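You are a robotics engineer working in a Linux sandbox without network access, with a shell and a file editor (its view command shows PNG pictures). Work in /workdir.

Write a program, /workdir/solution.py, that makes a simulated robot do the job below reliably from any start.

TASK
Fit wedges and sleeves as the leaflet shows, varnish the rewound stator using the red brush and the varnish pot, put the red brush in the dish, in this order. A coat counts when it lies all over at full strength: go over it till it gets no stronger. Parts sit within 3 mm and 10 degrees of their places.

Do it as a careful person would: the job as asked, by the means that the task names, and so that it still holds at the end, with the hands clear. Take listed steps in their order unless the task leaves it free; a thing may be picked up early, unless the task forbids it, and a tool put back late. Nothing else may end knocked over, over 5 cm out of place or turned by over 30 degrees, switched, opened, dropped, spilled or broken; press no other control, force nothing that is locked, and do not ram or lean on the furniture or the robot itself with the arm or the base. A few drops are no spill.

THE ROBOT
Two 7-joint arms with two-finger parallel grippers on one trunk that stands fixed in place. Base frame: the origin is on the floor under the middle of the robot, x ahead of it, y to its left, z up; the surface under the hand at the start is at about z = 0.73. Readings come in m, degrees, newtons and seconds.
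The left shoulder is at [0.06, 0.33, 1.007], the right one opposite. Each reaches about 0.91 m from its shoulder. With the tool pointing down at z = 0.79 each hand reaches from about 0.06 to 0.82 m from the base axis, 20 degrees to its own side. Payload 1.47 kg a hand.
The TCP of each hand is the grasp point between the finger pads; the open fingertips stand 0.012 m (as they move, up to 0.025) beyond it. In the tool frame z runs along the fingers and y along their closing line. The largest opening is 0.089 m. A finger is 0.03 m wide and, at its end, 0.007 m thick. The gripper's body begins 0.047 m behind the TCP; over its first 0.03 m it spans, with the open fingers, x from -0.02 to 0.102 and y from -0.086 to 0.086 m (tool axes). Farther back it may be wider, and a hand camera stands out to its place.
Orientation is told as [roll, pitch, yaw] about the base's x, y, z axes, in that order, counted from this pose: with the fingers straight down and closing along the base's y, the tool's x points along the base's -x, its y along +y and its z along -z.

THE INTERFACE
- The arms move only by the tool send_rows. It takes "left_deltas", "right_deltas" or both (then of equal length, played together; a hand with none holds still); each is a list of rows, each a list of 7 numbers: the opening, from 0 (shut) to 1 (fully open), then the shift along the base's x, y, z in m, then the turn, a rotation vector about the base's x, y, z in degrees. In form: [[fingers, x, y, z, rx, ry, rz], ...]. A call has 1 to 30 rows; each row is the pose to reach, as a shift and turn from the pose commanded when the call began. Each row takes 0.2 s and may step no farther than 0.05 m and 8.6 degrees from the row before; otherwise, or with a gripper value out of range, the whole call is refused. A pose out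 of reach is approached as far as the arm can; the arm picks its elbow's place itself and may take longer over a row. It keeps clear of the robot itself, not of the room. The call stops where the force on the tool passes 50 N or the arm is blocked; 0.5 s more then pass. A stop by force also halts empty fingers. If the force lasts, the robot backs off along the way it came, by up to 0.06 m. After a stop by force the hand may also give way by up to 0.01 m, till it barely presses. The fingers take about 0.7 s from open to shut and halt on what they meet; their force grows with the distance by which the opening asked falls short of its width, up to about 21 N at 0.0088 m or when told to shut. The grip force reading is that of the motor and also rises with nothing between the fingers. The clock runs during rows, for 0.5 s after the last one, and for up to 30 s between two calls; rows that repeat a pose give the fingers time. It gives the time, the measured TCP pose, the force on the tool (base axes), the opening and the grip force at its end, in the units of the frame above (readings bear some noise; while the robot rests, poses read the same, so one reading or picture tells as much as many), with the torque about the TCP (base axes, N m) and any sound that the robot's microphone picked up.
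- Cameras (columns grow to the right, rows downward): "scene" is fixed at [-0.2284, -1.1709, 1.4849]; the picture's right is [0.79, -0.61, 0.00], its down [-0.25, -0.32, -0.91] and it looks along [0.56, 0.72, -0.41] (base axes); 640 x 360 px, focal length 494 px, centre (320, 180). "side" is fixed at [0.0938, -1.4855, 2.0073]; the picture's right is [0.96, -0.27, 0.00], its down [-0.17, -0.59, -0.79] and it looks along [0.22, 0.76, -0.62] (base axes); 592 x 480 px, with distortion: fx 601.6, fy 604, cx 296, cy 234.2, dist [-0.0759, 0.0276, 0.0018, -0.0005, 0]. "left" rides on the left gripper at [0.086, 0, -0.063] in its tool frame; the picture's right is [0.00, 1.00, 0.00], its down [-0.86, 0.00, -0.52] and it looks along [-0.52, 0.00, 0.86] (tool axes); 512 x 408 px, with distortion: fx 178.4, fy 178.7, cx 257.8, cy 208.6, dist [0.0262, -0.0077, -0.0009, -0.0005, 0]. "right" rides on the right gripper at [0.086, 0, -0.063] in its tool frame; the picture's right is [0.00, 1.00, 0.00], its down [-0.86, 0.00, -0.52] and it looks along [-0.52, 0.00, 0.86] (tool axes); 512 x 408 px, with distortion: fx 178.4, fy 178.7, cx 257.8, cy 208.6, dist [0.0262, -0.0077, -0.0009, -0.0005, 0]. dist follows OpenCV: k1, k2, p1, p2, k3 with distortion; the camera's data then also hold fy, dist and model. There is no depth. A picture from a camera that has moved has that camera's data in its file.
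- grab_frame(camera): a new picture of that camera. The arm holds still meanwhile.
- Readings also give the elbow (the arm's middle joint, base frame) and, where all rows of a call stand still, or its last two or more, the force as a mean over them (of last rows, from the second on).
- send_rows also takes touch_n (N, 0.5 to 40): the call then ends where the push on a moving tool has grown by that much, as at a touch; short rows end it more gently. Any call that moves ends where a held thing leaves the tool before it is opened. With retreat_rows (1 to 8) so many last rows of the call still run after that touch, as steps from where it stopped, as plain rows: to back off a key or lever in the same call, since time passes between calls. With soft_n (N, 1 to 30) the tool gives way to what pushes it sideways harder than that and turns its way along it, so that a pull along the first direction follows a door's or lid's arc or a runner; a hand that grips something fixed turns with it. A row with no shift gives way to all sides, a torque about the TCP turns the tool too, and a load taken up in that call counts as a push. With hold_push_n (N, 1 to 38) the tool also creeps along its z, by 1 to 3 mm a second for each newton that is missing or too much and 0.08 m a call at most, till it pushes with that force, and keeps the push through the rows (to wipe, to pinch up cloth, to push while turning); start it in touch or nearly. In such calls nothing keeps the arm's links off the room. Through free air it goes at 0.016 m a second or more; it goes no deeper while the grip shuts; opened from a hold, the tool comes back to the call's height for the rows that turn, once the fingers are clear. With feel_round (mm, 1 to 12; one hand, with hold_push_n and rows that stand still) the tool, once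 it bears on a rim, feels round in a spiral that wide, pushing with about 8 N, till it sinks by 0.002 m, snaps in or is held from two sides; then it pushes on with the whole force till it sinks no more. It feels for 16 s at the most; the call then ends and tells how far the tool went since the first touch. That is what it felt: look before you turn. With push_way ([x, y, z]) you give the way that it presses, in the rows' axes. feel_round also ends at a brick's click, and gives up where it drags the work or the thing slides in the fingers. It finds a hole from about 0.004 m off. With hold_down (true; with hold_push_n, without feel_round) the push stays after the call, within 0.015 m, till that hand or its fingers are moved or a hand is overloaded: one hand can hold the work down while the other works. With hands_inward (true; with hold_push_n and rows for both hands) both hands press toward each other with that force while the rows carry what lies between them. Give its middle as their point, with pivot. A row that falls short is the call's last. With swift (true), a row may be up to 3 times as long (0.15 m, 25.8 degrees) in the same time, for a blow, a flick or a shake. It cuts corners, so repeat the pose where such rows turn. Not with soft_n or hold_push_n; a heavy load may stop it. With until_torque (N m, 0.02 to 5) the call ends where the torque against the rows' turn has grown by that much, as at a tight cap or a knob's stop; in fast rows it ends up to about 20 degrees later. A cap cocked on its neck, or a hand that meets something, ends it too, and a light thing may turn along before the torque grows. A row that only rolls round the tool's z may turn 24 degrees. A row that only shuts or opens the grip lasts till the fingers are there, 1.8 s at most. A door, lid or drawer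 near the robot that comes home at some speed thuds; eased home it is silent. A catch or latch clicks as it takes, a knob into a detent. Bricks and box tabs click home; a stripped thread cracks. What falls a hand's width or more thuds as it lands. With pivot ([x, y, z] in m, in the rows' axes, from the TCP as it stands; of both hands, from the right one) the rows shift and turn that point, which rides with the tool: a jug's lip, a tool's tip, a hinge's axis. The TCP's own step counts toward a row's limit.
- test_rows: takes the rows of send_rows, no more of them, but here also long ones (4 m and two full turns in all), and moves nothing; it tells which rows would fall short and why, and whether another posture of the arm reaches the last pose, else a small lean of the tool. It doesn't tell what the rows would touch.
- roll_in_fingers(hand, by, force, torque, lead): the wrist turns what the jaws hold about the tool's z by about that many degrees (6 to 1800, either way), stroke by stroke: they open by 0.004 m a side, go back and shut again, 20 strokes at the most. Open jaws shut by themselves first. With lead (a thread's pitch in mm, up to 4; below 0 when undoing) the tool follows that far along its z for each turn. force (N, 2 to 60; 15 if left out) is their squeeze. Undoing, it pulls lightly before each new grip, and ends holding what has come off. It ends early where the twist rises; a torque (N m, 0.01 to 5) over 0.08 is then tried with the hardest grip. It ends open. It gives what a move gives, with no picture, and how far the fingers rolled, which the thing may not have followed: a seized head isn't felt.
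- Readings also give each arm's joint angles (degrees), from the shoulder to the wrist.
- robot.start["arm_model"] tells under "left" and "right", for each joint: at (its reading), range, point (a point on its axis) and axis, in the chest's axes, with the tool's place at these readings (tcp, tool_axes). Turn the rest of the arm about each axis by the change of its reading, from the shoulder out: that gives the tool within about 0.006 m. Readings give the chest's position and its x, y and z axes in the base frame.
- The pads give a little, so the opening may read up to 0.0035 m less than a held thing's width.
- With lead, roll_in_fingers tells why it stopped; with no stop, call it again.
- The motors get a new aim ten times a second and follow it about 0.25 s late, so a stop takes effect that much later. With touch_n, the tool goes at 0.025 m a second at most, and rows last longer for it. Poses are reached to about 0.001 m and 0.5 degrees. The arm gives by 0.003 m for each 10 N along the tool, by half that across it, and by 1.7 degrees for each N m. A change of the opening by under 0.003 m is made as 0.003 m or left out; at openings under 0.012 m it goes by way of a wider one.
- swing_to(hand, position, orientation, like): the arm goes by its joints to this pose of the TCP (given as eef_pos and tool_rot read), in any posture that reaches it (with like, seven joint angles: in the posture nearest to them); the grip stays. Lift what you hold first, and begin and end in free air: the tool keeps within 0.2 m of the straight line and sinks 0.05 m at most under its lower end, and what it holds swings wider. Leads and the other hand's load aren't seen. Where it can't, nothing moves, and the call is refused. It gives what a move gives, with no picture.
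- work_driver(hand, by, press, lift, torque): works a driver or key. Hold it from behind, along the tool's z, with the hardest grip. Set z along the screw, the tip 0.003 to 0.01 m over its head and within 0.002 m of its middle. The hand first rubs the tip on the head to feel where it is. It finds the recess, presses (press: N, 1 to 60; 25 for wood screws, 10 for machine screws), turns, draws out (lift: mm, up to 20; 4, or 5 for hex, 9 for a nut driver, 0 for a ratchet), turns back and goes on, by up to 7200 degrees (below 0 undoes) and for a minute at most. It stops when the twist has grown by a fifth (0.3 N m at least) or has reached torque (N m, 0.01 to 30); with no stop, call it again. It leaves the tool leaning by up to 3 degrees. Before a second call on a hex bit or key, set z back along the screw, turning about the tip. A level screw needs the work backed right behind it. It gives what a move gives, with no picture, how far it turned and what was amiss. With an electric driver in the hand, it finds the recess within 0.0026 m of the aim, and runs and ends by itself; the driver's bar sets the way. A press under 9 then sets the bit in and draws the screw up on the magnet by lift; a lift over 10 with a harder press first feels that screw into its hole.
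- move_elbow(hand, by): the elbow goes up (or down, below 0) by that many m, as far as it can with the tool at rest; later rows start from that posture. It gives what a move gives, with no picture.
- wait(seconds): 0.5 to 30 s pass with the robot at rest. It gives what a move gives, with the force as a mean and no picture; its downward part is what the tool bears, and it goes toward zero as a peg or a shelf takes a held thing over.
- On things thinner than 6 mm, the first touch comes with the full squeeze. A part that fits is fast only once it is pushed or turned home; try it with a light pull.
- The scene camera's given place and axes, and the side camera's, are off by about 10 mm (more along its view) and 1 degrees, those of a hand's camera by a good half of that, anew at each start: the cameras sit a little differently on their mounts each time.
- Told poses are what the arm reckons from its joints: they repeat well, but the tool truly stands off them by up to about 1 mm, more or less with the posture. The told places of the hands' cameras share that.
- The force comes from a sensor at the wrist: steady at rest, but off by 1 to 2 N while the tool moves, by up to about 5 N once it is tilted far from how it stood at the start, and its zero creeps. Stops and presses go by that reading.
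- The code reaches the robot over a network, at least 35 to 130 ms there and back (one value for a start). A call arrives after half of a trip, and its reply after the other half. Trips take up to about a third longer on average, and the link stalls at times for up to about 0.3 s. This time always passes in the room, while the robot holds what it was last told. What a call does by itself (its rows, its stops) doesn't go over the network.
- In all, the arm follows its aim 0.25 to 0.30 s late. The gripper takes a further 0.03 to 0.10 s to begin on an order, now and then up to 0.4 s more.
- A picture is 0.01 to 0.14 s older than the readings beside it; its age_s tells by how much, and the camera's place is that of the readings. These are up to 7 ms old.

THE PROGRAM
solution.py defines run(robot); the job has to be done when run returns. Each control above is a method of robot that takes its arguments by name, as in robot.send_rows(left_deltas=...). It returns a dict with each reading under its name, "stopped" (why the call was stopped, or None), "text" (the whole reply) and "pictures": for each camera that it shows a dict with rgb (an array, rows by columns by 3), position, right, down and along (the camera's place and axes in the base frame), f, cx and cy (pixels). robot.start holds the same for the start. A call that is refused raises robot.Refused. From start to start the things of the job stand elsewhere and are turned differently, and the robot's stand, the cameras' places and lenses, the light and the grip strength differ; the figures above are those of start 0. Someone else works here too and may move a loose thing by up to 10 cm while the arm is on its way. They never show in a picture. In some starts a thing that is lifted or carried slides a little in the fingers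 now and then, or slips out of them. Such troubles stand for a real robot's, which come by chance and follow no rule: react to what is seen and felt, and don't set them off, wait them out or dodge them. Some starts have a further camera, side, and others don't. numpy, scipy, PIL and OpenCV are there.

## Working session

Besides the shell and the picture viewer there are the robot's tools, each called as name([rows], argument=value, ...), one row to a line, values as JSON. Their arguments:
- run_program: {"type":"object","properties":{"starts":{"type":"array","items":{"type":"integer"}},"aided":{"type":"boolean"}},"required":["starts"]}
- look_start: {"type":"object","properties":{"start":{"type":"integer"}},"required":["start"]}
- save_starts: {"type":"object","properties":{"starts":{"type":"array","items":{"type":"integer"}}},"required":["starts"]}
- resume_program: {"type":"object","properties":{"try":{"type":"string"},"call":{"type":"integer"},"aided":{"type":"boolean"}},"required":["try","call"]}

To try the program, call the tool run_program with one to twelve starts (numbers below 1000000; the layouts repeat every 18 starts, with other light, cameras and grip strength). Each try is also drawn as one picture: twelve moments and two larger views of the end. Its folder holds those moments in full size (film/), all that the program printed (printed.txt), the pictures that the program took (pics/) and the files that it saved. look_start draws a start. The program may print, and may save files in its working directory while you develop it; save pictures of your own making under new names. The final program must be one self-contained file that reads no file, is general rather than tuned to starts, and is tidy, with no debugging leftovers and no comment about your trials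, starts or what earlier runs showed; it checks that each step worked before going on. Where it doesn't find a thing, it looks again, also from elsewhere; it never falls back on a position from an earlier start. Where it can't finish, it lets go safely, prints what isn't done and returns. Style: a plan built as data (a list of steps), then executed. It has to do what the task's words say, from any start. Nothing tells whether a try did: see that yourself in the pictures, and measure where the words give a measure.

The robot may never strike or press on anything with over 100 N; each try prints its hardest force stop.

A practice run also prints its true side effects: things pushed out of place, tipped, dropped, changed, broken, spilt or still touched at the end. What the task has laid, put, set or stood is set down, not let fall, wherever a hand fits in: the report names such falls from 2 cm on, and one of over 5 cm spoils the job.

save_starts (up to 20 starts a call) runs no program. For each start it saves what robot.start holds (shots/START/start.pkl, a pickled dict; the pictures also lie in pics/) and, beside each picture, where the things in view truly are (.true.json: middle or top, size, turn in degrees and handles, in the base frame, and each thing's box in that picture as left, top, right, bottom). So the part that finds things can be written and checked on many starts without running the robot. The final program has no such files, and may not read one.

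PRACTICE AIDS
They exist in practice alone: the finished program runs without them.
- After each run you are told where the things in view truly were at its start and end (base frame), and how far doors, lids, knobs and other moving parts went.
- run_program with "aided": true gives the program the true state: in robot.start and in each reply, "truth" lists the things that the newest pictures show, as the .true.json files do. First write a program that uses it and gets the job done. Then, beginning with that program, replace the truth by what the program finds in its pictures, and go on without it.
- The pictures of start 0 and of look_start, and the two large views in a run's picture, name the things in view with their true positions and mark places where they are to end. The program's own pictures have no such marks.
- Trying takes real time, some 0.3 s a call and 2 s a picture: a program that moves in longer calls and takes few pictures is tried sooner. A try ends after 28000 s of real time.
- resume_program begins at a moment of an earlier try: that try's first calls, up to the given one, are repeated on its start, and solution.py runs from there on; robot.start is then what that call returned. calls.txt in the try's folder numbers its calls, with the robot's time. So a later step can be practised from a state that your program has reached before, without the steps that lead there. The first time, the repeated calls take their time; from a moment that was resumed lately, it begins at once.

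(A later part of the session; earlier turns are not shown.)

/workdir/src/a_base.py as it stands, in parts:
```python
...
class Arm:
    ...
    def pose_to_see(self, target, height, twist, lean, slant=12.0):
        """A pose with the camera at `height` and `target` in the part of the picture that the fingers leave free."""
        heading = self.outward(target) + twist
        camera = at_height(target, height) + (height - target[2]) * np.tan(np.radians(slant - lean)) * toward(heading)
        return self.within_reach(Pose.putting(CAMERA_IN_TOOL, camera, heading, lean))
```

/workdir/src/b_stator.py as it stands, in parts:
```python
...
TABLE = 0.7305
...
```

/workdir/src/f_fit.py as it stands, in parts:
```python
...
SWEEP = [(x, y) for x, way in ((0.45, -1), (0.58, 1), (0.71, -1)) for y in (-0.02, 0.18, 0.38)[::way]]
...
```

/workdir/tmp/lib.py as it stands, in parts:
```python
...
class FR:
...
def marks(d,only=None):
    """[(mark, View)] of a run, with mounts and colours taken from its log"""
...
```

```bash
cd /workdir; cat src/e_work.py src/f_fit.py
```

```text
# ------------------------------------------------------------ the two workers
CARRY_HEIGHT = LEAD_TOP + 0.025     # of the lower end of a carried thing
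GUARD = 10.0                        # newtons that end a move where nothing should be met
PARK = {"left": Pose(np.array([0.36, 0.40, 1.10]), 0.0, 0.0), "right": Pose(np.array([0.36, -0.40, 1.10]), 0.0, 0.0)}
SURVEY = {"left": [((0.42, 0.08, 1.15), -130, 0), ((0.55, 0.04, 1.15), -70, 25), ((0.55, 0.30, 1.10), 0, 20),
                   ((0.50, -0.10, 1.15), -30, 25)],
          "right": [((0.42, -0.25, 1.15), 130, 0), ((0.55, -0.22, 1.15), 70, 25), ((0.60, -0.36, 1.15), 0, 25),
                    ((0.48, -0.02, 1.15), 30, 20)]}    # place of the camera, twist and lean


class Bench:
    """What is known of the stator. `lost`: it has to be looked for before it is worked on."""

    def __init__(self):
        self.stator, self.lost = None, True
        self.wedged = set(range(1, SLOT_COUNT, 2))

    def miss(self, why):
        self.lost = True
        return Trouble(why)


class Worker:
    """One arm with its camera."""

    def __init__(self, arm, bench):
        self.arm, self.bench = arm, bench
        self.views, self.hold = [], None

    @property
    def stator(self):
        return self.bench.stator

    def check_grip(self):
        """Makes sure that the fingers still have what they took."""
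        if self.arm.gap < 0.55 * self.hold.gap:
            name, self.hold = self.hold.kind.name, None
            raise Trouble(f"the {name} has left the fingers")

    def park(self):
        """Lifts the hand straight out of the work, and takes it aside."""
        arm = self.arm
        arm.rest()
        if self.hold and arm.gap < 0.55 * self.hold.gap:
            self.hold = None
        if arm.position[2] < 0.95:
            arm.move(arm.within_reach(arm.pose.shifted(0.04 * UP)), arm.within_reach(arm.pose.shifted(0.08 * UP)), row_shift=0.01)
        if level_distance(arm.position, PARK[arm.side].position) > 0.01:
            self.turn_to(PARK[arm.side])
        if not self.hold:
            arm.set_fingers(0.0)

    def turn_to(self, pose):
        """Goes to a pose high over the things; the hand turns while it points down, so that the wrist stays bent."""
        arm, now = self.arm, self.arm.pose
        risen = now._replace(position=at_height(now.position, max(now.position[2], pose.position[2] - 0.02)))
        heading = now.heading + arm.outward(pose.position) - arm.outward(now.position)
        arm.travel(risen, Pose(pose.position, heading, 0.0), pose._replace(lean=0.0), pose)

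    def look_from(self, pose):
        self.arm.travel(pose)
        return self.arm.look()

    def survey(self):
        """Looks over the table from one place after another, and gives the views so far from the second on."""
        arm, self.views = self.arm, []
        for camera, twist, lean in SURVEY[arm.side]:
            heading = arm.outward(np.array(camera)) + twist
            self.views.append(self.look_from(Pose.putting(CAMERA_IN_TOOL, np.array(camera), heading, lean)))
            if len(self.views) == 2 and np.all(arm.table_colour == 1):
                arm.table_colour = table_colour_in(self.views)
                for view in self.views:
                    view.rgb /= arm.table_colour
            if len(self.views) > 1:
                yield self.views

    def calibrate(self, near):
        """Finds the camera's mount, and returns the stator's place; None if the views don't tell."""
        arm = self.arm
        lift = 0.06 if self.hold else 0.0
        close = [self.look_from(arm.pose_to_see(near, height + lift, twist, lean))
                 for height, twist, lean in ((1.01, -100, 5), (1.04, -50, 25), (1.01, 0, 5), (1.04, 50, 25), (1.01, 100, 5))]
        result = calibrate(close, near, self.bench.wedged)
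        if result is None:
            LOG('CALIBRATION FAILED')
            return None
        arm.mount, stator = result
        self.views += close
        for view in self.views:
            view.remount(arm.mount)
        LOG('stator', arm.side, stator.centre.round(4), round(stator.yaw, 1), (arm.mount * 1000).round(1), DBG['n'], np.median(abs(DBG['e'])).round(2))
        return stator


# ------------------------------------------------------ fitting the small parts
OVERLAP, EXIT_POINT = 0.013, np.array([0.005, 0.0, FINGERTIP])    # how much of a part the fingers take, and where
SWEEP = [(x, y) for x, way in ((0.45, -1), (0.58, 1), (0.71, -1)) for y in (-0.02, 0.18, 0.38)[::way]]
LEANS = (0, 10, 20, 30, 40, 50)
# Where the tip is aimed, beside the seat (mm, ahead and along the closing line), try after try.
PROBES = (((0, 0),), ((0, 0), (0, 1.4), (0, -1.4), (2, 0), (-2, 0)),
          ((0, 0), (2, 1.4), (-2, 1.4), (-2, -1.4), (2, -1.4), (0, 2.6), (0, -2.6)))

# Where a part goes: `mouth` is where its lower end enters, `number` the slot or the lead's angle.
Seat = namedtuple("Seat", "kind number mouth")
# One way to take a part: the pose for it, the pose from which the hand goes there, and how the part then sits in it.
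Pick = namedtuple("Pick", "score rod pose before hold")


def hold_for(kind, lean, gap):
    """The hold with which the part hangs straight down from a hand that leans so."""
    return Hold(kind, EXIT_POINT + (kind.length - OVERLAP) * plumb(lean), gap, lean)


def pick_pose(rod, hold, heading):
    """The pose that takes a standing part with this hold. The pads right it sideways, about its foot."""
    ahead = toward(heading)
    down = unit((rod.down @ ahead) * ahead - UP)
    foot = rod.top + 0.8 * hold.kind.length * rod.down
    tilt = np.degrees(np.arcsin(down @ ahead))
    return Pose.putting(hold.tip, foot + 0.2 * hold.kind.length * down, heading, hold.lean + tilt)


def flat_holds(kind):
    """How a part sits in the hand that has taken it lying, by one end; and how after it has been turned downward."""
    gap, thickness = kind.widths
    end = np.array([0.46 * kind.length - FINGER_HALF, 0.0, FINGERTIP - thickness / 2])
    return [Hold(kind, end + [-kind.length, 0, 0], gap, 90.0),
            Hold(kind, end + [-0.002, 0, -0.002] + kind.length * plumb(20.0), gap, 20.0)]


class Fitter(Worker):
    """Fits wedges and sleeves, and keeps an eye on the stator."""

    def __init__(self, arm, bench):
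        super().__init__(arm, bench)
        self.racks, self.rods = {}, {}    # for each kind: the middle of its rack, and the parts that stand in it
        self.pick, self.released, self.dropped = None, None, set()

    def find_stator(self):
        if not self.bench.lost:
            return
        for views in self.survey():
            near = spot_coils(views)
            stator = None if near is None else self.calibrate(near)
            if stator:
                self.bench.stator, self.bench.lost = stator, False
                return
        raise Trouble("the stator is not to be seen")

    def look_over_stator(self, lean, aside=0.0, over=None):
        """A view of the stator from straight above; its place is brought up to date by it."""
        arm, centre = self.arm, self.stator.centre
        target = (centre if over is None else over) + aside * toward(arm.outward(centre) + 90)
        view = self.look_from(arm.pose_to_see(target, 1.07, 0.0, lean, lean))
        stator = refit(view, self.stator, self.bench.wedged)
        LOG('refit', DBG.get('refit'))
        if stator is None:
            raise self.bench.miss("the stator is not where it was")
        self.bench.stator = stator
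        return view

    def find_standing(self, kind, views):
        """Finds the parts that stand in the rack of this kind: where it was last seen, or where the views show it."""
        arm, kinds = self.arm, [kind] if kind is WEDGE else list(SLEEVES.values())
        for middle in (self.racks.pop(kind, None), spot_rack(views, kinds, self.stator)):
            if middle is None:
                continue
            close = [self.look_from(arm.pose_to_see(middle, 1.03, twist, lean, slant))
                     for twist, lean, slant in ((65, 12, 0), (0, 15, 26), (-65, 12, 0))]
            for each in kinds:
                self.rods[each] = find_rods(close, each, self.stator, (middle[:2] - 0.11, middle[:2] + 0.11))
                LOG('rods', each.name, [round(float(r.score), 2) for r in self.rods[each]])
            if self.rods[kind]:
                self.racks.update(dict.fromkeys(kinds, np.mean([rod.top for each in kinds for rod in self.rods[each]], 0)))
                return
        raise Trouble(f"no {kind.name} is to be seen")

    def find_fallen(self, kind, views):
        """The place of a part of this kind that lies flat, or None."""
        shape, yaws = lying(kind), np.arange(0.0, 181.0, 7.5)
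        found = [match([view], shape, self.stator, view.position[:2] - 0.17, view.position[:2] + 0.17, 0.0015, yaws)
                 for view in views]
        LOG('fallen', [(p.centre[:2].round(3).tolist(), round(float(s), 2)) for p, s in found])
        for place, score in sorted(found, key=lambda pair: -pair[1])[:3]:
            for height in (1.03, 1.0):
                if score > shape.least:
                    view = self.look_from(self.arm.pose_to_see(place.centre, height, 0.0, 10.0, 10.0)); MARK('fallen')
                    place, score = match([view], shape, self.stator, place.centre[:2] - 0.06, place.centre[:2] + 0.06,
                                         0.001, place.yaw + np.arange(-15.0, 15.1, 2.5))
                    LOG('fallen', score, place)
            if score > shape.least:
                return place
        return None

    def miss(self, why):
        """Forgets where the parts were."""
        self.rods = {}
        return Trouble(why)

    def seat(self, kind, number):
        stator = self.stator
        return Seat(kind, number, stator.slot(number) if kind is WEDGE else stator.point(number, LEAD_RADIUS, LEAD_TOP))

    def ways_to_pick(self, kind, rod):
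        """The best way to take this part for each hold. The wedges' rack stands square to the base."""
        others = [other.top + depth * other.down for rods in self.rods.values() for other in rods if other is not rod
                  for depth in (0.0, 0.006, 0.012, 0.018)]
        obstacles = np.vstack([self.stator.coils(), self.stator.leads(), *others])
        ways = {}
        for heading in (0, 90, -90) if kind is WEDGE else (0, 30, -30, 60, -60):
            for lean in LEANS:
                hold = hold_for(kind, lean, kind.widths[heading != 0])
                pose = pick_pose(rod, hold, heading)
                before = pose.shifted(-0.03 * pose.axes @ hold.down)
                score = min(self.arm.slack(pose), self.arm.slack(pose.shifted(0.075 * UP)),
                            (clearance(pose, hold.gap + 0.016, obstacles) - 0.003) / 0.009)
                ways.setdefault((hold.gap, lean), []).append(Pick(score, rod, pose, before, hold))
        return [max(picks, key=lambda pick: pick.score) for picks in ways.values()]

    def way_to_seat(self, seat, hold):
        """How easy the best heading at the seat is with this hold, and that heading."""
        if seat.kind is WEDGE:
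            radial = azimuth_of(seat.mouth - self.stator.centre) + 90.0 * WEDGE.widths.index(hold.gap)
            headings = [radial, radial + 180.0]
        else:
            headings = self.arm.outward(seat.mouth) + np.array([0.0, 30.0, -30.0])
        return max((min(self.arm.slack(Pose.putting(hold.tip, seat.mouth + rise * UP, heading, hold.lean))
                        for rise in (0.015, -0.04)), heading) for heading in headings)

    def choose(self, seats):
        """The pick for the first of these seats that leaves good ones for the others."""
        kind = seats[0].kind
        ways = [self.ways_to_pick(kind, rod) for rod in self.rods[kind]]
        scores = np.array([[pick.score for pick in picks] for picks in ways])
        holds = [pick.hold for pick in ways[0]]
        ease = np.array([[self.way_to_seat(seat, hold)[0] for hold in holds] for seat in seats[:len(ways)]])
        liking = np.array([-0.01 * abs(hold.lean - 12) - 0.1 * (hold.gap < 0.005) for hold in holds])
        table = np.minimum(np.minimum(ease[:, None], scores), 0.8) + liking
        best = linear_sum_assignment(np.exp(-3 * table.max(2)))[1][0]
        LOG('---', kind.name, seats[0].number, 'score', round(table[0, best].max(), 2))
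        return ways[best][table[0, best].argmax()]

    def carry_pose(self, pose, hold):
        """The pose over this one in which the part passes over everything."""
        return self.arm.within_reach(pose.shifted(max(0.0, CARRY_HEIGHT - pose.to_base(hold.tip)[2]) * UP))

    def shut_on(self, pick):
        """Shuts the fingers on the part and lifts it."""
        arm, hold, pose = self.arm, pick.hold, pick.pose
        arm.set_fingers(0.0)
        LOG('gap', arm.gap)
        if abs(arm.gap - hold.gap) > 0.0013:
            arm.set_fingers(hold.gap + 0.016)
            raise self.miss(f"the {hold.kind.name} is not in the fingers")
        self.pick, self.hold = pick, hold._replace(tip=(pose.to_base(hold.tip) - arm.position) @ arm.axes * [1, 0, 1])
        arm.move(pick.before, row_shift=0.006)
        arm.move(pick.before.shifted(0.04 * UP), self.carry_pose(pose, hold))

    def take_standing(self, seats):
        arm, pick = self.arm, self.choose(seats)
        kind = pick.hold.kind
        arm.travel(self.carry_pose(pick.pose, pick.hold))
        arm.opening = pick.hold.gap + 0.016
        arm.move(pick.before)
        there = rod_is_there(arm.look(), kind, pick.rod); MARK('pre')
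        if not there:
            raise self.miss(f"the {kind.name} is not where it was")
        arm.move(pick.pose, row_shift=0.005, touch_n=GUARD)
        arm.settle(pick.pose)
        self.rods[kind] = [rod for rod in self.rods[kind] if rod is not pick.rod]
        self.shut_on(pick)

    def take_fallen(self, kind, place):
        arm, hold = self.arm, flat_holds(kind)[0]
        outward = arm.outward(place.centre)
        heading = outward + wrap(2 * (place.yaw - outward)) / 2
        tip = at_height(place.centre - kind.length / 2 * toward(heading), TABLE + kind.widths[1] / 2)
        pose = Pose.putting(hold.tip, tip, heading, 0.0)
        if arm.slack(pose) < 0 or clearance(pose, hold.gap + 0.016, self.stator.body()) < 0.003:
            raise Trouble(f"the fallen {kind.name} is out of reach")
        arm.set_fingers(hold.gap + 0.016)
        arm.travel(self.carry_pose(pose, hold), pose.shifted(0.1 * UP))
        arm.move(pose.shifted(0.036 * UP), row_shift=0.005, touch_n=GUARD)
        arm.settle(pose.shifted(0.036 * UP))
        if not arm.feel_along(-0.02 * UP, 3.0):
            arm.feel_along(-0.02 * UP, 3.0)
        arm.shift([-0.001 * UP] * 2)
        LOG('floor', arm.position - pose.position, arm.force)
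        pose = pose._replace(position=at_height(pose.position, arm.position[2]))
        self.shut_on(Pick(0.0, None, pose, pose.shifted(0.07 * UP), hold))

    def fetch(self, seats):
        """Takes a part for the first of these seats."""
        kind = seats[0].kind
        if self.pick:    # the last part that was taken has not come to its seat
            self.dropped.add(kind)
        if not self.rods.get(kind):
            views = [self.look_from(self.arm.pose_to_see(np.array([x, y, TABLE]), 1.05, 0.0, 15.0, 15.0)) for x, y in SWEEP]
            place = self.find_fallen(kind, views) if kind in self.dropped else None
            if place:
                self.take_fallen(kind, place)
                return
            self.find_standing(kind, views)
        self.take_standing(seats)

    def straighten(self):
        """Draws a part that sticks out sideways over the coils' inner edge, which turns it to point along the fingers."""
        arm, lean = self.arm, 70.0
        self.look_over_stator(0.0)
        hold, centre, obstacles = flat_holds(self.hold.kind)[1], self.stator.centre, self.stator.body()
        options = []
        for heading in arm.outward(centre) + np.array([45, -45, 70, -70, 95, -95]):
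            end = Pose.putting(hold.tip, at_height(centre, COIL_TOP + 0.002) - 0.072 * toward(heading), heading, lean)
            inside = at_height(centre, COIL_TOP - 0.012) - 0.03 * toward(heading)
            start = Pose.putting(self.hold.tip, inside, heading, lean)
            options.append((min(min(arm.slack(pose), clearance(pose, hold.gap, obstacles) / 0.01) for pose in (start, end)),
                            start, end))
        ease, start, end = max(options, key=lambda option: option[0])
        LOG('wipe', round(ease, 2), round(wrap(start.heading - arm.outward(centre))), TRUE(arm, self.hold))
        self.turn_to(start.shifted(0.12 * UP))
        arm.travel(start.shifted(0.07 * UP))
        arm.move(start, row_shift=0.005, touch_n=GUARD)
        self.check_grip()
        self.hold = hold
        arm.move(end, row_shift=0.003, touch_n=2 * GUARD)
        LOG('wiped', arm.force, TRUE(arm, self.hold))
        arm.move(end.shifted(0.03 * UP), end.shifted(0.09 * UP), row_shift=0.015)
        self.turn_to(arm.pose.shifted(0.04 * UP)._replace(lean=0.0))

    def sight(self):
        """Measures the stator and the free end of the held part."""
        views = []
        for aside in (0.012, -0.012):
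            views.append(self.look_over_stator(0.0, aside)); MARK('sight')
        self.check_grip()
        offset = tip_offset(views, self.hold) if 0 <= self.hold.lean <= 30 else None
        LOG('tip', self.hold.kind.name, self.hold.gap, self.hold.lean, None if offset is None else (offset * 1000).round(1), TRUE(self.arm, self.hold))
        SAVE(dict(hold=tuple(self.hold[1:]), kind=self.hold.kind.name, offset=offset))
        if offset is not None:
            trust = np.clip(np.linalg.norm(offset) / 0.004, 0.5, 1.0)
            self.hold = self.hold._replace(tip=self.hold.tip + trust * offset)

    def is_guided(self, free):
        """Whether the held part meets a wall both ways along the closing line. `free`: the force in free air."""
        arm, at, walls = self.arm, 0.0, 0
        across = arm.axes @ CLOSING
        if (arm.force - free)[2] > 2.0:    # friction under the part's end would feel like walls
            arm.shift([0.003 * UP] * 3)
        for side in (1, -1):
            for reach in (0.0025 * side, 0.0045 * side):
                arm.shift([(reach - at) * across] * 3)
                at = reach
                LOG('wiggle', reach, round((free - arm.force) @ across, 1))
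                if side * (free - arm.force) @ across > 1.0:
                    walls += 1
                    break
        arm.shift([-at * across] * 3)
        return walls == 2

    def insert(self, kind, number, probes):
        """Lets the held part into its seat, if one of these probes finds it."""
        arm = self.arm
        self.sight()
        seat, hold = self.seat(kind, number), self.hold
        heading = self.way_to_seat(seat, hold)[1]
        aim = Pose.putting(hold.tip, seat.mouth, heading, hold.lean)
        depth, obstacles = 0.05, np.vstack([self.stator.coils(), self.stator.leads(but=number)])
        while clearance(aim.shifted(-depth * UP), hold.gap + 0.01, obstacles) < 0.003:
            depth -= 0.001
        above = arm.within_reach(aim.shifted(max(0.015, COIL_TOP + 0.012 - seat.mouth[2]) * UP))
        arm.travel(self.carry_pose(above, hold))
        arm.move(above)
        arm.move(aim.shifted(0.015 * UP), row_shift=0.005, touch_n=GUARD)
        for ahead, aside in probes:
            hover = aim.shifted(0.007 * UP + (ahead * toward(heading) - aside * toward(heading + 90.0)) / 1000)
            arm.move(hover, row_shift=0.004, touch_n=GUARD)
            arm.settle(hover, hold.tip)
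            free = arm.rest()
            self.check_grip()
            SAVE(dict(hover=(arm.position, arm.axes), mouth=seat.mouth, tip=hold.tip, number=number))
            LOG('err', ((arm.to_base(hold.tip) - hover.to_base(hold.tip)) * 1000).round(1), round(wrap(heading - arm.outward(seat.mouth))), TRUE(arm, hold))
            touched = arm.feel_along(-0.015 * UP, 6.0) or arm.feel_along((0.008 - depth) * UP, 6.0)
            reached = (seat.mouth - arm.to_base(hold.tip))[2]
            if touched:
                LOG('touch', round(reached * 1000, 1), arm.force - free)
            if reached > 0.007 and self.is_guided(free):
                arm.set_fingers(hold.gap + 0.01)
                self.hold, self.released = None, (kind, number)
                break
            arm.move(arm.pose.shifted((reached + 0.006) * UP), row_shift=0.012)
        arm.move(aim.shifted(0.015 * UP), row_shift=0.012)
        arm.move(above, self.carry_pose(above, hold))

    def fit(self, kind, numbers):
        """Fits a part to the first of these seats."""
        number = numbers[0]
        self.find_stator()
        if self.released != (kind, number):
            if not self.hold:
                self.fetch([self.seat(kind, each) for each in numbers])
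            if self.hold.lean > max(LEANS):
                self.straighten()
            for probes in PROBES:
                if self.hold:
                    self.insert(kind, number, probes)
            if self.hold:
                raise self.bench.miss(f"the {kind.name} does not go in")
        over = 0.7 * self.stator.centre + 0.3 * self.seat(kind, number).mouth
        for aside in (0.0, 0.02):
            view = self.look_over_stator(12.0, aside, over); MARK('after')
            fitted = is_fitted(view, kind, self.stator, number)
            LOG('fitted', DBG['fitted'])
            if fitted:
                self.bench.wedged |= {number} if kind is WEDGE else set()
                self.pick = None
                return
        self.released = None
        raise self.miss(f"the {kind.name} is not in its seat")

    def see_coat(self):
        """How strong the coat is on each field of the coils."""
        view = self.look_over_stator(12.0); MARK('coat')
        self.arm.travel(PARK[self.arm.side])
        return coat_strength(view, self.stator)

    def let_go(self):
        """Puts a part that is still held back where it was taken."""
        arm, pick = self.arm, self.pick
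        arm.travel(self.carry_pose(pick.pose, self.hold))
        arm.move(pick.before)
        arm.feel_along(pick.pose.position - pick.before.position, 6.0)
        arm.set_fingers(self.hold.gap + 0.01)
        self.hold = None
```

```bash
cd /workdir; cat src/g_paint.py src/h_plan.py src/dev.py src/x_drop.py; cat b.sh; cat tmp/lib.py
```

```text
# ---------------------------------------------------------- working the brush
HANDLE = Kind("brush", "red", 2 * BRUSH_HALF, (0.018, BRUSH_THICK), None, None)
GRIP_BEHIND, PAD = 0.050, np.array([0.002, 0.0, 0.019])    # the grip: behind the brush's middle, and in the tool
STATION = np.array([0.50, -0.30, 1.08])                    # where the hand turns with the brush, over everything
PAINT_PUSH, STROKE = 2.5, 0.014                            # newtons; length
# Each round of strokes: the radius and the angle of its first stroke.
ROUNDS = ((0.073, 7.5), (0.065, 7.5), (0.069, 0.0), (0.075, 3.0), (0.063, 12.0), (0.069, 7.5))
LEAST_ROUNDS, NO_GAIN, COATED = 3, 0.05, 0.07              # the last two: rises of `coat_strength`


def low_grip(place, floor, heading, lean):
    """The pose with the pads over that place and the fingertips just off the floor."""
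    pose = Pose.putting(PAD, place, heading, lean)
    drop = FINGERTIP * np.cos(np.radians(lean)) + FINGER_HALF * abs(np.sin(np.radians(lean)))
    return pose._replace(position=at_height(pose.position, floor + 0.002 + drop))


def slid(hold, longer, turn):
    """The hold after the brush has slid out by so much, and turned about the pads."""
    length = (hold.tip - PAD) @ hold.down
    return hold._replace(tip=hold.tip - length * hold.down + (length + longer) * plumb(hold.lean + turn), lean=hold.lean + turn)


class Painter(Worker):
    """Varnishes the coils. The `inspector` looks at the stator for it."""

    def __init__(self, arm, bench, inspector):
        super().__init__(arm, bench)
        self.inspector, self.places, self.lost = inspector, {}, {BRUSH, POT, DISH}
        self.bare, self.coat = None, None

    def obstacles(self):
        rim = self.places[POT].centre + POT_RADIUS * toward(np.arange(0.0, 360.0, 8.0))
        return np.vstack([self.stator.body(), rim, rim - 0.02 * UP, rim - 0.04 * UP])

    def ease(self, poses, gap):
        """How easy the worst of these poses is for the arm and for the room round the hand."""
        obstacles = self.obstacles()
        return min(min(self.arm.slack(pose), clearance(pose, gap, obstacles) / 0.012) for pose in poses)

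    def miss(self, shape):
        self.lost.add(shape)
        return Trouble(f"the {shape.name} is not where it was")

    def find_things(self):
        """Looks all over the table for what is missed, and then closely at each."""
        wanted = self.lost - {BRUSH} if self.hold else set(self.lost)
        if not wanted:
            return
        found = set()
        for views in self.survey():
            for shape in wanted - found:
                place = spot(views, shape, self.stator)
                LOG('spot', shape.name, DBG['spot'], place and (place.centre.round(3), round(place.yaw)))
                if place:
                    self.places[shape] = place
                    found.add(shape)
            if found == wanted:
                break
        else:
            raise Trouble("not to be seen: " + ", ".join(shape.name for shape in wanted - found))
        for shape in wanted:
            self.look_at(shape)
            self.lost.discard(shape)

    def prepare(self):
        """Learns how the camera sits on the hand."""
        self.inspector.find_stator()
        self.inspector.park()
        next(self.survey())
        self.calibrate(self.stator.centre)
        self.park()

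    def confirm(self, view, shape):
        """Brings the place of a thing up to date by a close view."""
        place = measure(view, shape, self.stator, self.places[shape]); MARK(shape.name)
        LOG('measure', shape.name, DBG['measure'], place and (place.centre.round(4), round(place.yaw, 1)))
        if place is None:
            raise self.miss(shape)
        self.places[shape] = place

    def look_at(self, shape):
        """Takes the hand over a thing and measures its place. Returns the view."""
        arm, centre = self.arm, self.places[shape].centre
        pose = arm.pose_to_see(centre, 1.08, 40.0, 10.0)
        if arm.pose.lean > 40:
            self.turn_to(pose._replace(position=STATION))
        view = self.look_from(pose)
        self.confirm(view, shape)
        return view

    def check_hold(self):
        """Looks at the upright brush in the hand and follows how it has slid."""
        view, hold = self.arm.look(), self.hold
        self.check_grip()
        ends = seen_ends(view)
        if ends is not None:
            change = least_squares(lambda x: expected_ends(view, slid(hold, x[0] / 1000, x[1])) - ends, np.zeros(2)).x
            self.hold = slid(hold, change[0] / 1000, change[1])
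        LOG('hold', ends is not None and ends.round(1), round(self.hold.lean, 1), (self.hold.tip * 1000).round(1))

    def upright(self, points, tilts):
        """The easiest heading and lean with which the tip gets to all these points."""
        hold, outward = self.hold, self.arm.outward(points[0])
        options = [(min(0.6, self.ease([Pose.putting(hold.tip, point, outward + turn, hold.lean + tilt) for point in points],
                                       hold.gap)) - 0.001 * abs(turn - 55) - 0.02 * abs(tilt), outward + turn, hold.lean + tilt)
                   for turn in range(25, 111, 5) for tilt in tilts]
        LOG('upright', np.round(max(options), 2))
        return max(options)[1:]

    def way_to_grip(self):
        brush = self.places[BRUSH]
        grip = brush.centre - GRIP_BEHIND * toward(brush.yaw)
        options = []
        for lean in (0, -10, -20):
            for askew in (0, 6, -6, 12, -12):
                pose = low_grip(grip, TABLE, brush.yaw + 180 + askew, lean)
                ease = min(0.6, self.ease([pose, pose.shifted(0.05 * UP)], 0.045))
                options.append((ease + 0.012 * lean - 0.02 * abs(askew), pose))
        LOG('grip ease', round(max(o[0] for o in options), 2))
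        return max(options, key=lambda option: option[0])[1]

    def take_brush(self):
        arm = self.arm
        self.inspector.find_stator()
        self.inspector.park()
        self.find_things()
        if self.hold:
            return
        pose = self.way_to_grip()
        arm.set_fingers(0.045)
        self.turn_to(pose._replace(position=STATION))
        arm.travel(pose._replace(position=at_height(pose.position, 0.97)), pose.shifted(0.11 * UP))
        arm.move(pose.shifted(0.04 * UP), row_shift=0.005, touch_n=GUARD)
        self.confirm(arm.look(), BRUSH)
        brush = self.places[BRUSH]
        grip = at_height(brush.centre - GRIP_BEHIND * toward(brush.yaw), TABLE + BRUSH_THICK / 2)
        pose = low_grip(grip, TABLE, pose.heading, pose.lean)
        arm.move(pose.shifted(0.025 * UP), row_shift=0.005, touch_n=GUARD)
        if arm.feel_along(pose.position - arm.position, 4.0):
            arm.shift([0.002 * UP] * 2)
        arm.set_fingers(0.0)
        self.lost.add(BRUSH)
        LOG('grip', round(pose.lean), arm.gap, ((arm.position - pose.position) * 1000).round(1))
        if abs(arm.gap - HANDLE.widths[0]) > 0.003:
            arm.set_fingers(0.045)
            raise Trouble("the brush is not in the fingers")
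        lean = 90.0 + pose.lean
        tip = (grip - pose.position) @ pose.axes + (GRIP_BEHIND + BRUSH_HALF) * plumb(lean)
        self.hold = Hold(HANDLE, tip, HANDLE.widths[0], lean)
        arm.move(pose.shifted(0.04 * UP), pose.shifted(0.11 * UP), row_shift=0.02)
        self.check_grip(); LOG('held', BTRUE(arm, self.hold))

    def over_pot(self, z):
        points = [at_height(self.places[POT].centre, height) for height in (z, DIP_DEPTH, POT_RIM + 0.02, CARRY_HEIGHT)]
        return Pose.putting(self.hold.tip, points[0], *self.upright(points[1:], (0, -10, -20)))

    def go_to_pot(self):
        pose = self.over_pot(CARRY_HEIGHT + 0.01)
        if self.arm.pose.lean < 40:
            self.turn_to(pose._replace(position=STATION))
        self.arm.travel(pose)

    def dip(self):
        arm = self.arm
        self.go_to_pot()
        self.check_hold(); MARK('highpot')
        arm.travel(self.over_pot(POT_RIM + 0.04))
        self.check_hold(); MARK('overpot')
        pose = self.over_pot(DIP_DEPTH)
        try:
            arm.move(pose, row_shift=0.005, touch_n=4.0)
        except Trouble:
            raise self.miss(POT)
        arm.shift(np.zeros((3, 3)))
        arm.move(pose.shifted(0.055 * UP), row_shift=0.012)
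        arm.shift(np.zeros((5, 3)))
        self.check_hold(); MARK('dipped'); LOG('dipped', BTRUE(arm, self.hold))
        arm.travel(pose.shifted((CARRY_HEIGHT + 0.01 - DIP_DEPTH) * UP))

    def touch_down(self):
        """Lowers the tip onto the coil by millimetres. Returns the force that was read in free air."""
        arm = self.arm
        free = arm.rest()[2]
        for _ in range(22):
            arm.shift([-0.001 * UP] * 2)
            if arm.force[2] - free > 0.8:
                short = arm.to_base(self.hold.tip)[2] - COIL_TOP
                LOG('touch', _, round(short * 1000, 1), free, arm.force)
                self.hold = slid(self.hold, short, 0.0)
                return free
        raise self.bench.miss("the brush does not meet the coil")

    def brush_over(self, angles, radius):
        """Makes a short stroke at each of these angles of the coils.

        The strokes run along the fingers' closing line: across it, the drag would turn the brush in the grip.
        """
        arm = self.arm
        middles = self.stator.point(angles, radius, COIL_TOP)
        heading, lean = self.upright(middles, (0, 2, 4))
        arm.travel(Pose.putting(self.hold.tip, at_height(middles[0], CARRY_HEIGHT + 0.01), heading, lean))
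        arm.move(Pose.putting(self.hold.tip, middles[0] + 0.025 * UP, heading, lean), row_shift=0.005, touch_n=4.0)
        self.check_hold(); MARK('hover')
        if abs(self.hold.lean - lean) > 10:
            raise Trouble("the brush has turned in the fingers")
        arm.move(Pose.putting(self.hold.tip, middles[0] + 0.008 * UP, heading, lean), row_shift=0.005, touch_n=4.0)
        free, at, half, lift = self.touch_down(), middles[0], STROKE / 2 * toward(heading + 90.0), 0.005 * UP
        deeper = 0.0005; out = []
        for middle in middles:
            half = half * np.copysign(1.0, (middle - at) @ half)
            start, end = middle - half, middle + half
            path = np.array([at + lift] * 2 + [start + lift] * 2 + [start] * 2 + [middle] + [end] * 3)
            stopped = arm.shift(path - at - deeper * UP)
            if stopped:
                raise Trouble(stopped)
            push, at = arm.force[2] - free, end
            deeper = np.clip((PAINT_PUSH - push) * 0.0002, -0.001, 0.0005)
            out.append(f'{push:.1f}')
        LOG('strokes', *out, ((arm.to_base(self.hold.tip) - end) * 1000).round(1))
        pose = arm.pose
        arm.move(pose.shifted(0.01 * UP), pose.shifted((CARRY_HEIGHT + 0.01 - COIL_TOP) * UP), row_shift=0.02)
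        self.check_hold(); MARK('painted'); LOG('painted', BTRUE(arm, self.hold))

    def varnish(self):
        """Goes round the coils, half of them with each dip, till a round makes the coat no stronger."""
        if self.bare is None:
            self.inspector.find_stator()
            self.bare = self.coat = self.inspector.see_coat()
        self.take_brush()
        for count, (radius, first) in enumerate(ROUNDS, 1):
            for half in (0.0, 180.0):
                self.dip()
                self.brush_over(first + half + np.arange(0.0, 180.0, 15.0), radius)
            self.go_to_pot()
            before, self.coat = self.coat, self.inspector.see_coat()
            gain, weakest = np.nanmax(self.coat - before), np.nanmin(self.coat - self.bare)
            LOG('coat', count, 'gain', gain.round(2), 'weakest', weakest.round(2), 'glare', np.isnan(self.coat - self.bare).sum())
            SAVE(dict(coat=self.coat))
            if gain < NO_GAIN and (count >= LEAST_ROUNDS or weakest < COATED):
                self.look_at(POT)    # dips beside the pot would have added nothing either
                if weakest >= COATED:
                    return
        raise Trouble("the coat does not get even")

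    def way_to_lay(self):
        """The poses by which the brush, tip first, comes to lie in the dish."""
        dish, hold = self.places[DISH], self.hold
        length = (hold.tip - PAD) @ hold.down
        options = []
        for turn in (0, 180):
            for askew in (0, 6, -6):
                heading = dish.yaw + turn + askew
                for slope in (4, 12, 20, 30, 40, 50):
                    grip = dish.centre + (length - BRUSH_HALF) * toward(heading)
                    flat = low_grip(grip, DISH_FLOOR, heading, slope + hold.lean - 90)
                    poses = [flat.shifted(length * ((np.cos(s) - 1) * toward(heading) + np.sin(s) * UP))
                             for s in np.radians(np.linspace(slope, 0, slope // 2 + 1))]
                    ease = min(0.6, self.ease([poses[0].shifted(0.03 * UP), flat], 0.036))
                    options.append((ease - 0.004 * slope - 0.02 * abs(askew), poses))
        LOG('lay', round(max(o[0] for o in options), 2))
        return max(options, key=lambda option: option[0])[1]

    def let_go(self):
        """Lays the brush in the dish."""
        arm, first = self.arm, self.way_to_lay()[0]
        self.turn_to(first._replace(position=STATION))
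        centre = self.places[DISH].centre
        above = arm.pose_to_see(centre, 1.06, first.heading - arm.outward(centre), max(first.lean, 0), 8.0)
        self.confirm(self.look_from(above), DISH)
        self.check_grip()
        poses = self.way_to_lay()
        first = poses[0]
        arm.travel(first._replace(position=at_height(first.position, 1.0)), first.shifted(0.10 * UP))
        try:
            arm.move(first.shifted(0.015 * UP), *poses, row_shift=0.004, touch_n=GUARD)
        except Trouble:
            if arm.position[2] > poses[-1].position[2] + 0.006:
                raise self.miss(DISH)
        LOG('laid', round(first.lean), arm.force, BTRUE(arm, self.hold))
        arm.set_fingers(0.036)
        self.hold = None
        arm.move(poses[-1].shifted(0.02 * UP), poses[-1].shifted(0.11 * UP), row_shift=0.02)
        self.places[BRUSH] = Place(centre, first.heading + 180.0)
        view = self.look_from(above)
        self.confirm(view, DISH)
        self.confirm(view, BRUSH)

    def put_away(self):
        self.find_things()
        if self.hold or not lies_in(self.places[BRUSH], self.places[DISH]):
            self.take_brush()
            self.let_go()
        if not lies_in(self.places[BRUSH], self.places[DISH]):
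            raise self.miss(BRUSH)


# ------------------------------------------------------------------- the plan
Step = namedtuple("Step", "name action arguments", defaults=[()])
TRIES = 5


def make_plan(fitter, painter):
    slots = range(0, SLOT_COUNT, 2)
    plan = [Step("take the right hand aside", painter.park), Step("take the left hand aside", fitter.park),
            Step("find the stator", fitter.find_stator), Step("adjust the right camera", painter.prepare)]
    plan += [Step(f"fit wedge {count + 1}", fitter.fit, (WEDGE, slots[count:])) for count in range(len(slots))]
    for colour, kind in SLEEVES.items():
        leads = [angle for angle, lead_colour in LEADS if lead_colour == colour]
        plan += [Step(f"fit {kind.name} {count + 1}", fitter.fit, (kind, leads[count:])) for count in range(len(leads))]
    return plan + [Step("varnish the coils", painter.varnish), Step("put the brush in the dish", painter.put_away),
                   Step("take the right hand clear", painter.park), Step("take the left hand clear", fitter.park)]


def attempt(step, workers):
    """Tries a step till it has worked; after a trouble, both hands first get out of the way."""
    for count in range(TRIES):
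        try:
            for worker in workers if count else ():
                worker.park()
            step.action(*step.arguments)
            return True
        except Trouble as trouble:
            print(f"{step.name}: {trouble}"[:70]); LOG('TROUBLE', step.name, trouble)
    return False


def give_up(worker):
    """Lets go of what the hand holds, and takes it aside."""
    try:
        worker.park()
        if worker.hold:
            worker.let_go()
            worker.park()
    except Trouble as trouble:
        print(f"The {worker.arm.side} hand stays where it is: {trouble}")


def run(robot):
    bench = Bench()
    fitter = Fitter(Arm(robot, "left"), bench)
    painter = Painter(Arm(robot, "right"), bench, fitter)
    plan = make_plan(fitter, painter)
    while plan and attempt(plan[0], (painter, fitter)):
        plan.pop(0)
    if plan:
        give_up(painter)
        give_up(fitter)
        print("Not done:", ", ".join(step.name for step in plan))
    else:
        print("Done.")

# ---- development wrapper (not part of the final program)
import pickle, time, traceback
class Rec:
    def __init__(s,robot):
        s._r=robot; s.start=robot.start; s.Refused=robot.Refused; s.log=[('start',{},s._strip(robot.start))]; s.truth=robot.start.get('truth'); s.t=0
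    def _strip(s,r):
        r=dict(r)
        if r.get('pictures'): r['pictures']={k:{**v,'rgb':cv2.imencode('.png',v['rgb'])[1]} for k,v in r['pictures'].items()}
        return r
    def __getattr__(s,n):
        f=getattr(s._r,n)
        def g(**kw):
            r=f(**kw); s.log.append((n,kw,s._strip(r)))
            if 'truth' in r: s.truth=r['truth']
            s.t=r.get('time_s',s.t)
            if r.get('stopped') and not kw.get('touch_n'): LOG('STOPPED',r['stopped'])
            return r
        return g
    def mark(s,name): s.log[-1][1]['_mark']=name
_run=run
def run(robot):
    global REC
    REC=Rec(robot)
    try: _run(REC)
    except Exception: traceback.print_exc(file=_LOGF); _LOGF.flush(); print('CRASH',traceback.format_exc().splitlines()[-1][:100])
    finally: pickle.dump(REC.log,open('log.pkl','wb'))
_LOGF=open('log.txt','w')
def LOG(*a): print(len(REC.log)-1,*a,file=_LOGF,flush=True)
def MARK(name): REC.mark(f'{name}_{len(REC.log)-1}')
def TRUE(arm,hold):
    """true tip minus believed tip (tool frame), from the nearest true thing of that kind"""
    if not REC.truth: return ''
    arm.rest()
    mid=arm.position+arm.axes@(hold.tip-hold.down*hold.kind.length/2)
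    ts=[t for t in REC.truth if hold.kind.name in t['name']]
    if not ts: return 'true:none'
    t=min(ts,key=lambda t:np.linalg.norm(t['centre']-mid))
    SAVE(dict(true=(t['centre']-mid)@arm.axes,tilt=t.get('tilt')))
    return f"true centre off {((t['centre']-mid)@arm.axes*1000).round(1)} tilt {t.get('tilt')}"
def SAVE(d): REC.log[-1][1].setdefault('_data',[]).append(d)
def BTRUE(arm,hold):
    """true brush against the believed hold: centre offset (along, pivot side, y) in mm and pivot in degrees"""
    if not REC.truth: return ''
    arm.rest()
    ts=[t for t in REC.truth if t['name']=='red brush']
    if not ts: return 'true:none'
    t=ts[0]; mid=arm.to_base(hold.tip-hold.down*BRUSH_HALF); e=(t['centre']-mid)@arm.axes*1000
    side=np.array([hold.down[2],0,-hold.down[0]]); SAVE(dict(hold=tuple(hold[1:]),true=t))
    return f"along {e@hold.down:.1f} side {e@side:.1f} y {e[1]:.1f} tilt {t['tilt']} expect {arm.pose.lean+90-hold.lean:.0f}"

# dev test: one wedge and one sleeve are let fall beside their racks and taken up again
def run(robot):
    bench = Bench()
    fitter = Fitter(Arm(robot, "left"), bench)
    painter = Painter(Arm(robot, "right"), bench, fitter)
    real = fitter.shut_on
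    done = set()
    def shut_on(pick):
        real(pick)
        kind = pick.hold.kind
        if kind not in done:
            done.add(kind)
            arm = fitter.arm
            p = arm.pose
            mid = fitter.racks[kind]
            to = at_height(mid, 0) + ([0.03, 0.13 if mid[1] < 0.3 else -0.13, 0] if kind is WEDGE else [-0.07, 0.03, 0]) - at_height(p.to_base(pick.hold.tip), 0)
            q = arm.within_reach(p.shifted(to)._replace(lean=p.lean + 15))
            arm.travel(q); arm.move(q.shifted(-0.08 * UP))
            arm.set_fingers(0.02); arm.set_fingers(0.0)
            LOG('DROP', [(t['centre'], t.get('tilt')) for t in REC.truth if kind.name in t['name'] and 20 < t.get('tilt') < 160])
            arm.move(q)
            fitter.rods = {}
    fitter.shut_on = shut_on
    plan = make_plan(fitter, painter)
    global TRIES; TRIES = 2
    for step in plan[:3] + plan[4:5] + plan[13:14] + plan[-1:]:
        ok = attempt(step, (painter, fitter))
        LOG('STEP', step.name, ok)
        if not ok: give_up(fitter); fitter.pick = None
#!/bin/bash
cd /workdir/src; cat [a-w]_*.py $1 dev.py > ../solution.py; python -m py_compile ../solution.py
import sys,glob,time
from ds import *
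from lay import lay
import os
for f in sorted(glob.glob('/workdir/src/[a-w]_*.py')): exec(compile(open(f).read(),f,'exec'))
num=lambda d:int(d.split('start')[1])
ODD=set(range(1,18,2))
import pickle,re,types
class FR:
    Refused=RuntimeError
    start={'stopped':None,**{s+k:v for s in('left','right') for k,v in {'_tool_rot':[0,0,0],'_eef_pos':[.3,0,1.2],'_force':[0,0,0],'_finger_gap':0}.items()}}
def mkview(p,mount=np.zeros(6),col=np.ones(3)):
    a=Arm(FR,p['side']); a.read({**p['reading'],'stopped':None}); a.mount=mount; a.table_colour=col
    v=View(p,a); v.p=p; return v
def marks(d,only=None):
    """[(mark, View)] of a run, with mounts and colours taken from its log"""
    log=loadlog(d); out=[]; last=None; mounts={'left':np.zeros(6),'right':np.zeros(6)}; st=None
    for l in open(d+'/log.txt'):
        m=re.match(r'\d+ stator (\w+ )?\[(.*?)\] (\S+) \[(.*?)\]',l)
        if m:
            side=(m[1] or 'left').strip(); mounts[side]=np.array(m[4].split(),float)/1000
            if side=='left' : st=Stator(np.array(m[2].split(),float),float(m[3]))
    P=[]
    for i,(n,kw,r) in enumerate(log):
        if 'left_eef_pos' in r: last=r
        if n=='grab_frame': P.append(dict(r['pictures'][kw['camera']],reading=last,side=kw['camera'],call=i,mark=kw.get('_mark','')))
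    col={s:table_colour_in([mkview(p) for p in [q for q in P if q['side']==s][:2]]) for s in {p['side'] for p in P}}
    for p in P:
        if only is None or p['mark'].split('_')[0] in only: out.append((p['mark'],mkview(p,mounts[p['side']],col[p['side']])))
    return out,st,log
def data(log,key): return [(i,x) for i,(n,kw,r) in enumerate(log) for x in kw.get('_data',[]) if key in x]
```

```bash
cd /workdir; cat runs/034_start7/log.txt | cut -c1-200 | head -40; ls runs; cat tmp/ds.py; cat tmp/lay.py | head -30
```

```text
10 STEP take the right hand aside True
19 STEP take the left hand aside True
48 stator left [0.5165 0.0771 0.8199] 264.2 [-2.7  0.6 -6.1 -1.7  6.9  1.1] [14, 18, 15, 18, 18] 0.07
48 STEP find the stator True
95 rods wedge [2.79]
95 --- wedge 0 score 0.68
99 TROUBLE fit wedge 1 the wedge is not where it was
158 rods wedge [2.84]
158 --- wedge 0 score 0.68
162 TROUBLE fit wedge 1 the wedge is not where it was
162 STEP fit wedge 1 False
219 rods yellow sleeve [1.65, 1.52]
219 rods blue sleeve [2.0, 1.77]
219 --- yellow sleeve 42.0 score 0.66
228 gap 0.0076
234 DROP [([0.403, 0.337, 0.734], 90)]
239 refit (18, array([-0.33, -0.16,  0.02]), 0.1)
242 refit (18, array([ 0.05, -0.2 , -0.01]), 0.06)
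242 TROUBLE fit yellow sleeve 1 the yellow sleeve has left the fingers
285 fallen [([0.404, 0.338], 0.88), ([0.404, 0.336], 0.85), ([0.459, -0.09], 0.35), ([0.706, -0.189], 0.52), ([0.435, 0.331], 0.71), ([0.444, 0.301], 0.19), ([0.882, 0.228], 0.58), ([0.883, 0.318], 0.
291 fallen 0.8984134132515155 Place(centre=array([0.40391324, 0.33672907, 0.7385    ]), yaw=np.float64(14.025168873802041))
294 fallen 0.9082328149567076 Place(centre=array([0.40345029, 0.33691523, 0.7385    ]), yaw=np.float64(14.071455060227363))
301 floor [ 0.00027023 -0.00067067  0.0104    ] [1.8 1.3 2.6]
302 gap 0.0
303 TROUBLE fit yellow sleeve 1 the yellow sleeve is not in the fingers
303 STEP fit yellow sleeve 1 False
313 STEP take the left hand clear True
002_start0
003_start0
004_start0
005_start0
006_start0
007_start0
008_start0
009_start0
010_start0
011_start0
012_start0
013_start0
014_start0
015_start1
015_start11
016_start0
016_start12
016_start13
016_start16
016_start17
016_start2
016_start3
016_start5
016_start6
016_start7
016_start8
016_start9
017_start0
018_start0
019_start0
020_start0
021_start11
021_start13
021_start16
021_start17
021_start2
021_start3
021_start5
021_start9
022_start23
022_start29
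024_start0
024_start16
024_start3
025_start0
025_start16
026_start18
026_start29
027_start109
027_start111
027_start112
027_start114
027_start115
027_start116
027_start118
027_start119
027_start120
027_start122
027_start123
027_start124
028_start216
028_start218
028_start219
028_start221
028_start223
028_start225
028_start226
028_start227
028_start229
028_start230
028_start232
028_start233
029_start10682
029_start21795
029_start32908
029_start44021
029_start5004
029_start5117
029_start55134
029_start6230
029_start66247
029_start7343
029_start8456
029_start9569
030_start0
030_start11
030_start5
030_start8
031_start1
031_start13
031_start16
031_start2
031_start6
031_start9
032_start6
033_start6
034_start1
034_start10
034_start14
034_start17
034_start4
034_start7
import pickle,cv2,numpy as np,glob
def loadlog(d):
    log=pickle.load(open(d+'/log.pkl','rb'))
    for n,kw,r in log:
        for p in (r.get('pictures') or {}).values(): p['rgb']=cv2.imdecode(p['rgb'],1)
    return log
def shots(d):
    o={}; last=None
    for n,kw,r in loadlog(d):
        if 'left_eef_pos' in r: last=r
        if '_mark' in kw: o[kw['_mark']]=dict(r['pictures'][kw['camera']],reading=last,side=kw['camera'])
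    return o
def truth(d):
    th=pickle.load(open(d+'/truth.pkl','rb')); o={}
    for t in th: o.setdefault(t['name'],[]).append(t)
    return o
def show(ims,cols,name='/workdir/tmp/v.png'):
    h=max(i.shape[0] for i in ims); w=max(i.shape[1] for i in ims)
    ims=[np.pad(np.clip(i if i.ndim==3 else np.dstack([i]*3),0,255),((0,h-i.shape[0]),(0,w-i.shape[1]),(0,0))) for i in ims]
    while len(ims)%cols: ims.append(np.zeros_like(ims[0]))
    cv2.imwrite(name,np.vstack([np.hstack(ims[i:i+cols]) for i in range(0,len(ims),cols)])[...,::-1].astype('uint8'))
def label(im,t):
    im=np.ascontiguousarray(np.clip(im,0,255).astype('uint8')); 
    if im.ndim==2: im=np.dstack([im]*3).copy()
    cv2.putText(im,str(t),(3,16),0,0.55,(0,255,0),1); return im
def alltruth(d):
    th={}
    for n,kw,r in pickle.load(open(d+'/log.pkl','rb')):
        for t in r.get('truth',[]): th.setdefault(t['name'],{})[tuple(t.get('centre',t.get('top')))]=t
    return {k:list(v.values()) for k,v in th.items()}
DIRS=sorted(glob.glob('/workdir/runs/01[56]_*'),key=lambda d:int(d.split('start')[1]))
import json,numpy as np,glob,pickle
def things(s):
    th={}
    for f in glob.glob(f'/workdir/shots/{s}/pics/000_*.true.json'):
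        for t in json.load(open(f))['things']:
            th[(t['name'],tuple(t.get('centre',t.get('top'))))]=t
    return list(th.values())
def lay(s):
    th=things(s); g=lambda n:[t for t in th if t['name']==n]
    o={}
    st=g('rewound stator')[0]; a=np.radians(st['yaw']); o['st']=np.array(st['centre'][:2])-0.0093*np.array([-np.sin(a),np.cos(a)]); o['yaw']=st['yaw']
    o['w']=np.array([t['centre'] for t in g('slot wedge')]); o['s']=np.array([t['centre'] for t in g('yellow sleeve')+g('blue sleeve')])
    o['b']=g('red brush'); o['p']=g('varnish pot'); o['d']=g('dish')
    return o
if __name__=='__main__':
  for s in range(18):
    o=lay(s); w=o['w']; sl=o['s']
    f=lambda l:(l[0].get('centre',l[0].get('top'))[:2],l[0]['yaw']) if l else None
    print(s,'st',o['st'].round(3),o['yaw'],'w',len(w),w[:,:2].min(0) if len(w) else '',w[:,:2].max(0) if len(w) else '','sl',len(sl),sl[:,:2].min(0) if len(sl) else '',sl[:,1].max() if len(sl) else '','b',f(o['b']),'p',f(o['p']),'d',f(o['d']))
```

```bash
cd /workdir; cat > tmp/r1.py <<'E'
from lib import *
from multiprocessing import Pool
def sweeps(d):
    vs,st,log=marks(d)
    vs=[v for m,v in vs if v.p['side']=='left']
    out=[]; i=0
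    def is_sw(v,k):
        tgt=np.array([*SWEEP[k],TABLE]); a=Arm(FR,'left'); p=a.pose_to_see(tgt,1.05,0.,15.,15.)
        return np.linalg.norm(p.position-v.hand[0])<0.006
    while i+9<=len(vs):
        if all(is_sw(vs[i+k],k) for k in range(9)): out.append(vs[i:i+9]); i+=9
        else: i+=1
    return out,st
def job(d):
    try: sw,st=sweeps(d)
    except Exception as e: return d,[]
    res=[]
    for views in sw:
        res.append((views,st))
    return d,res
if __name__=='__main__':
    ds=sorted(sum([glob.glob(f'/workdir/runs/{r}_*') for r in ('028','029','030','031','034')],[]))
    with Pool(6) as p: R=p.map(job,ds)
    allr=[]
    for d,res in R:
        print(d,len(res))
        for k,(views,st) in enumerate(res):
            for v in views: v.p={'call':v.p['call']}; v.rgb=v.rgb.astype(np.float16); v.clear=v.clear.astype(np.float16)
            allr.append((d,k,views,st))
    pickle.dump([(d,k,[v.__dict__ for v in views],tuple(st)) for d,k,views,st in allr],open('/workdir/tmp/sweeps.pkl','wb'))
E
nproc; free -g; cd tmp; time python r1.py
```

```text
2
               total        used        free      shared  buff/cache   available
Mem:               3           0           3           0           0           3
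Swap:              0           0           0Process ForkPoolWorker-3:
bash:  9013 Killed                     python r1.py

real	5m14.134s
user	0m4.830s
sys	0m47.012s
Traceback (most recent call last):
BrokenPipeError: [Errno 32] Broken pipe

During handling of the above exception, another exception occurred:

Traceback (most recent call last):
BrokenPipeError: [Errno 32] Broken pipe
Process ForkPoolWorker-5:
Traceback (most recent call last):
BrokenPipeError: [Errno 32] Broken pipe

During handling of the above exception, another exception occurred:

Traceback (most recent call last):
BrokenPipeError: [Errno 32] Broken pipe
```

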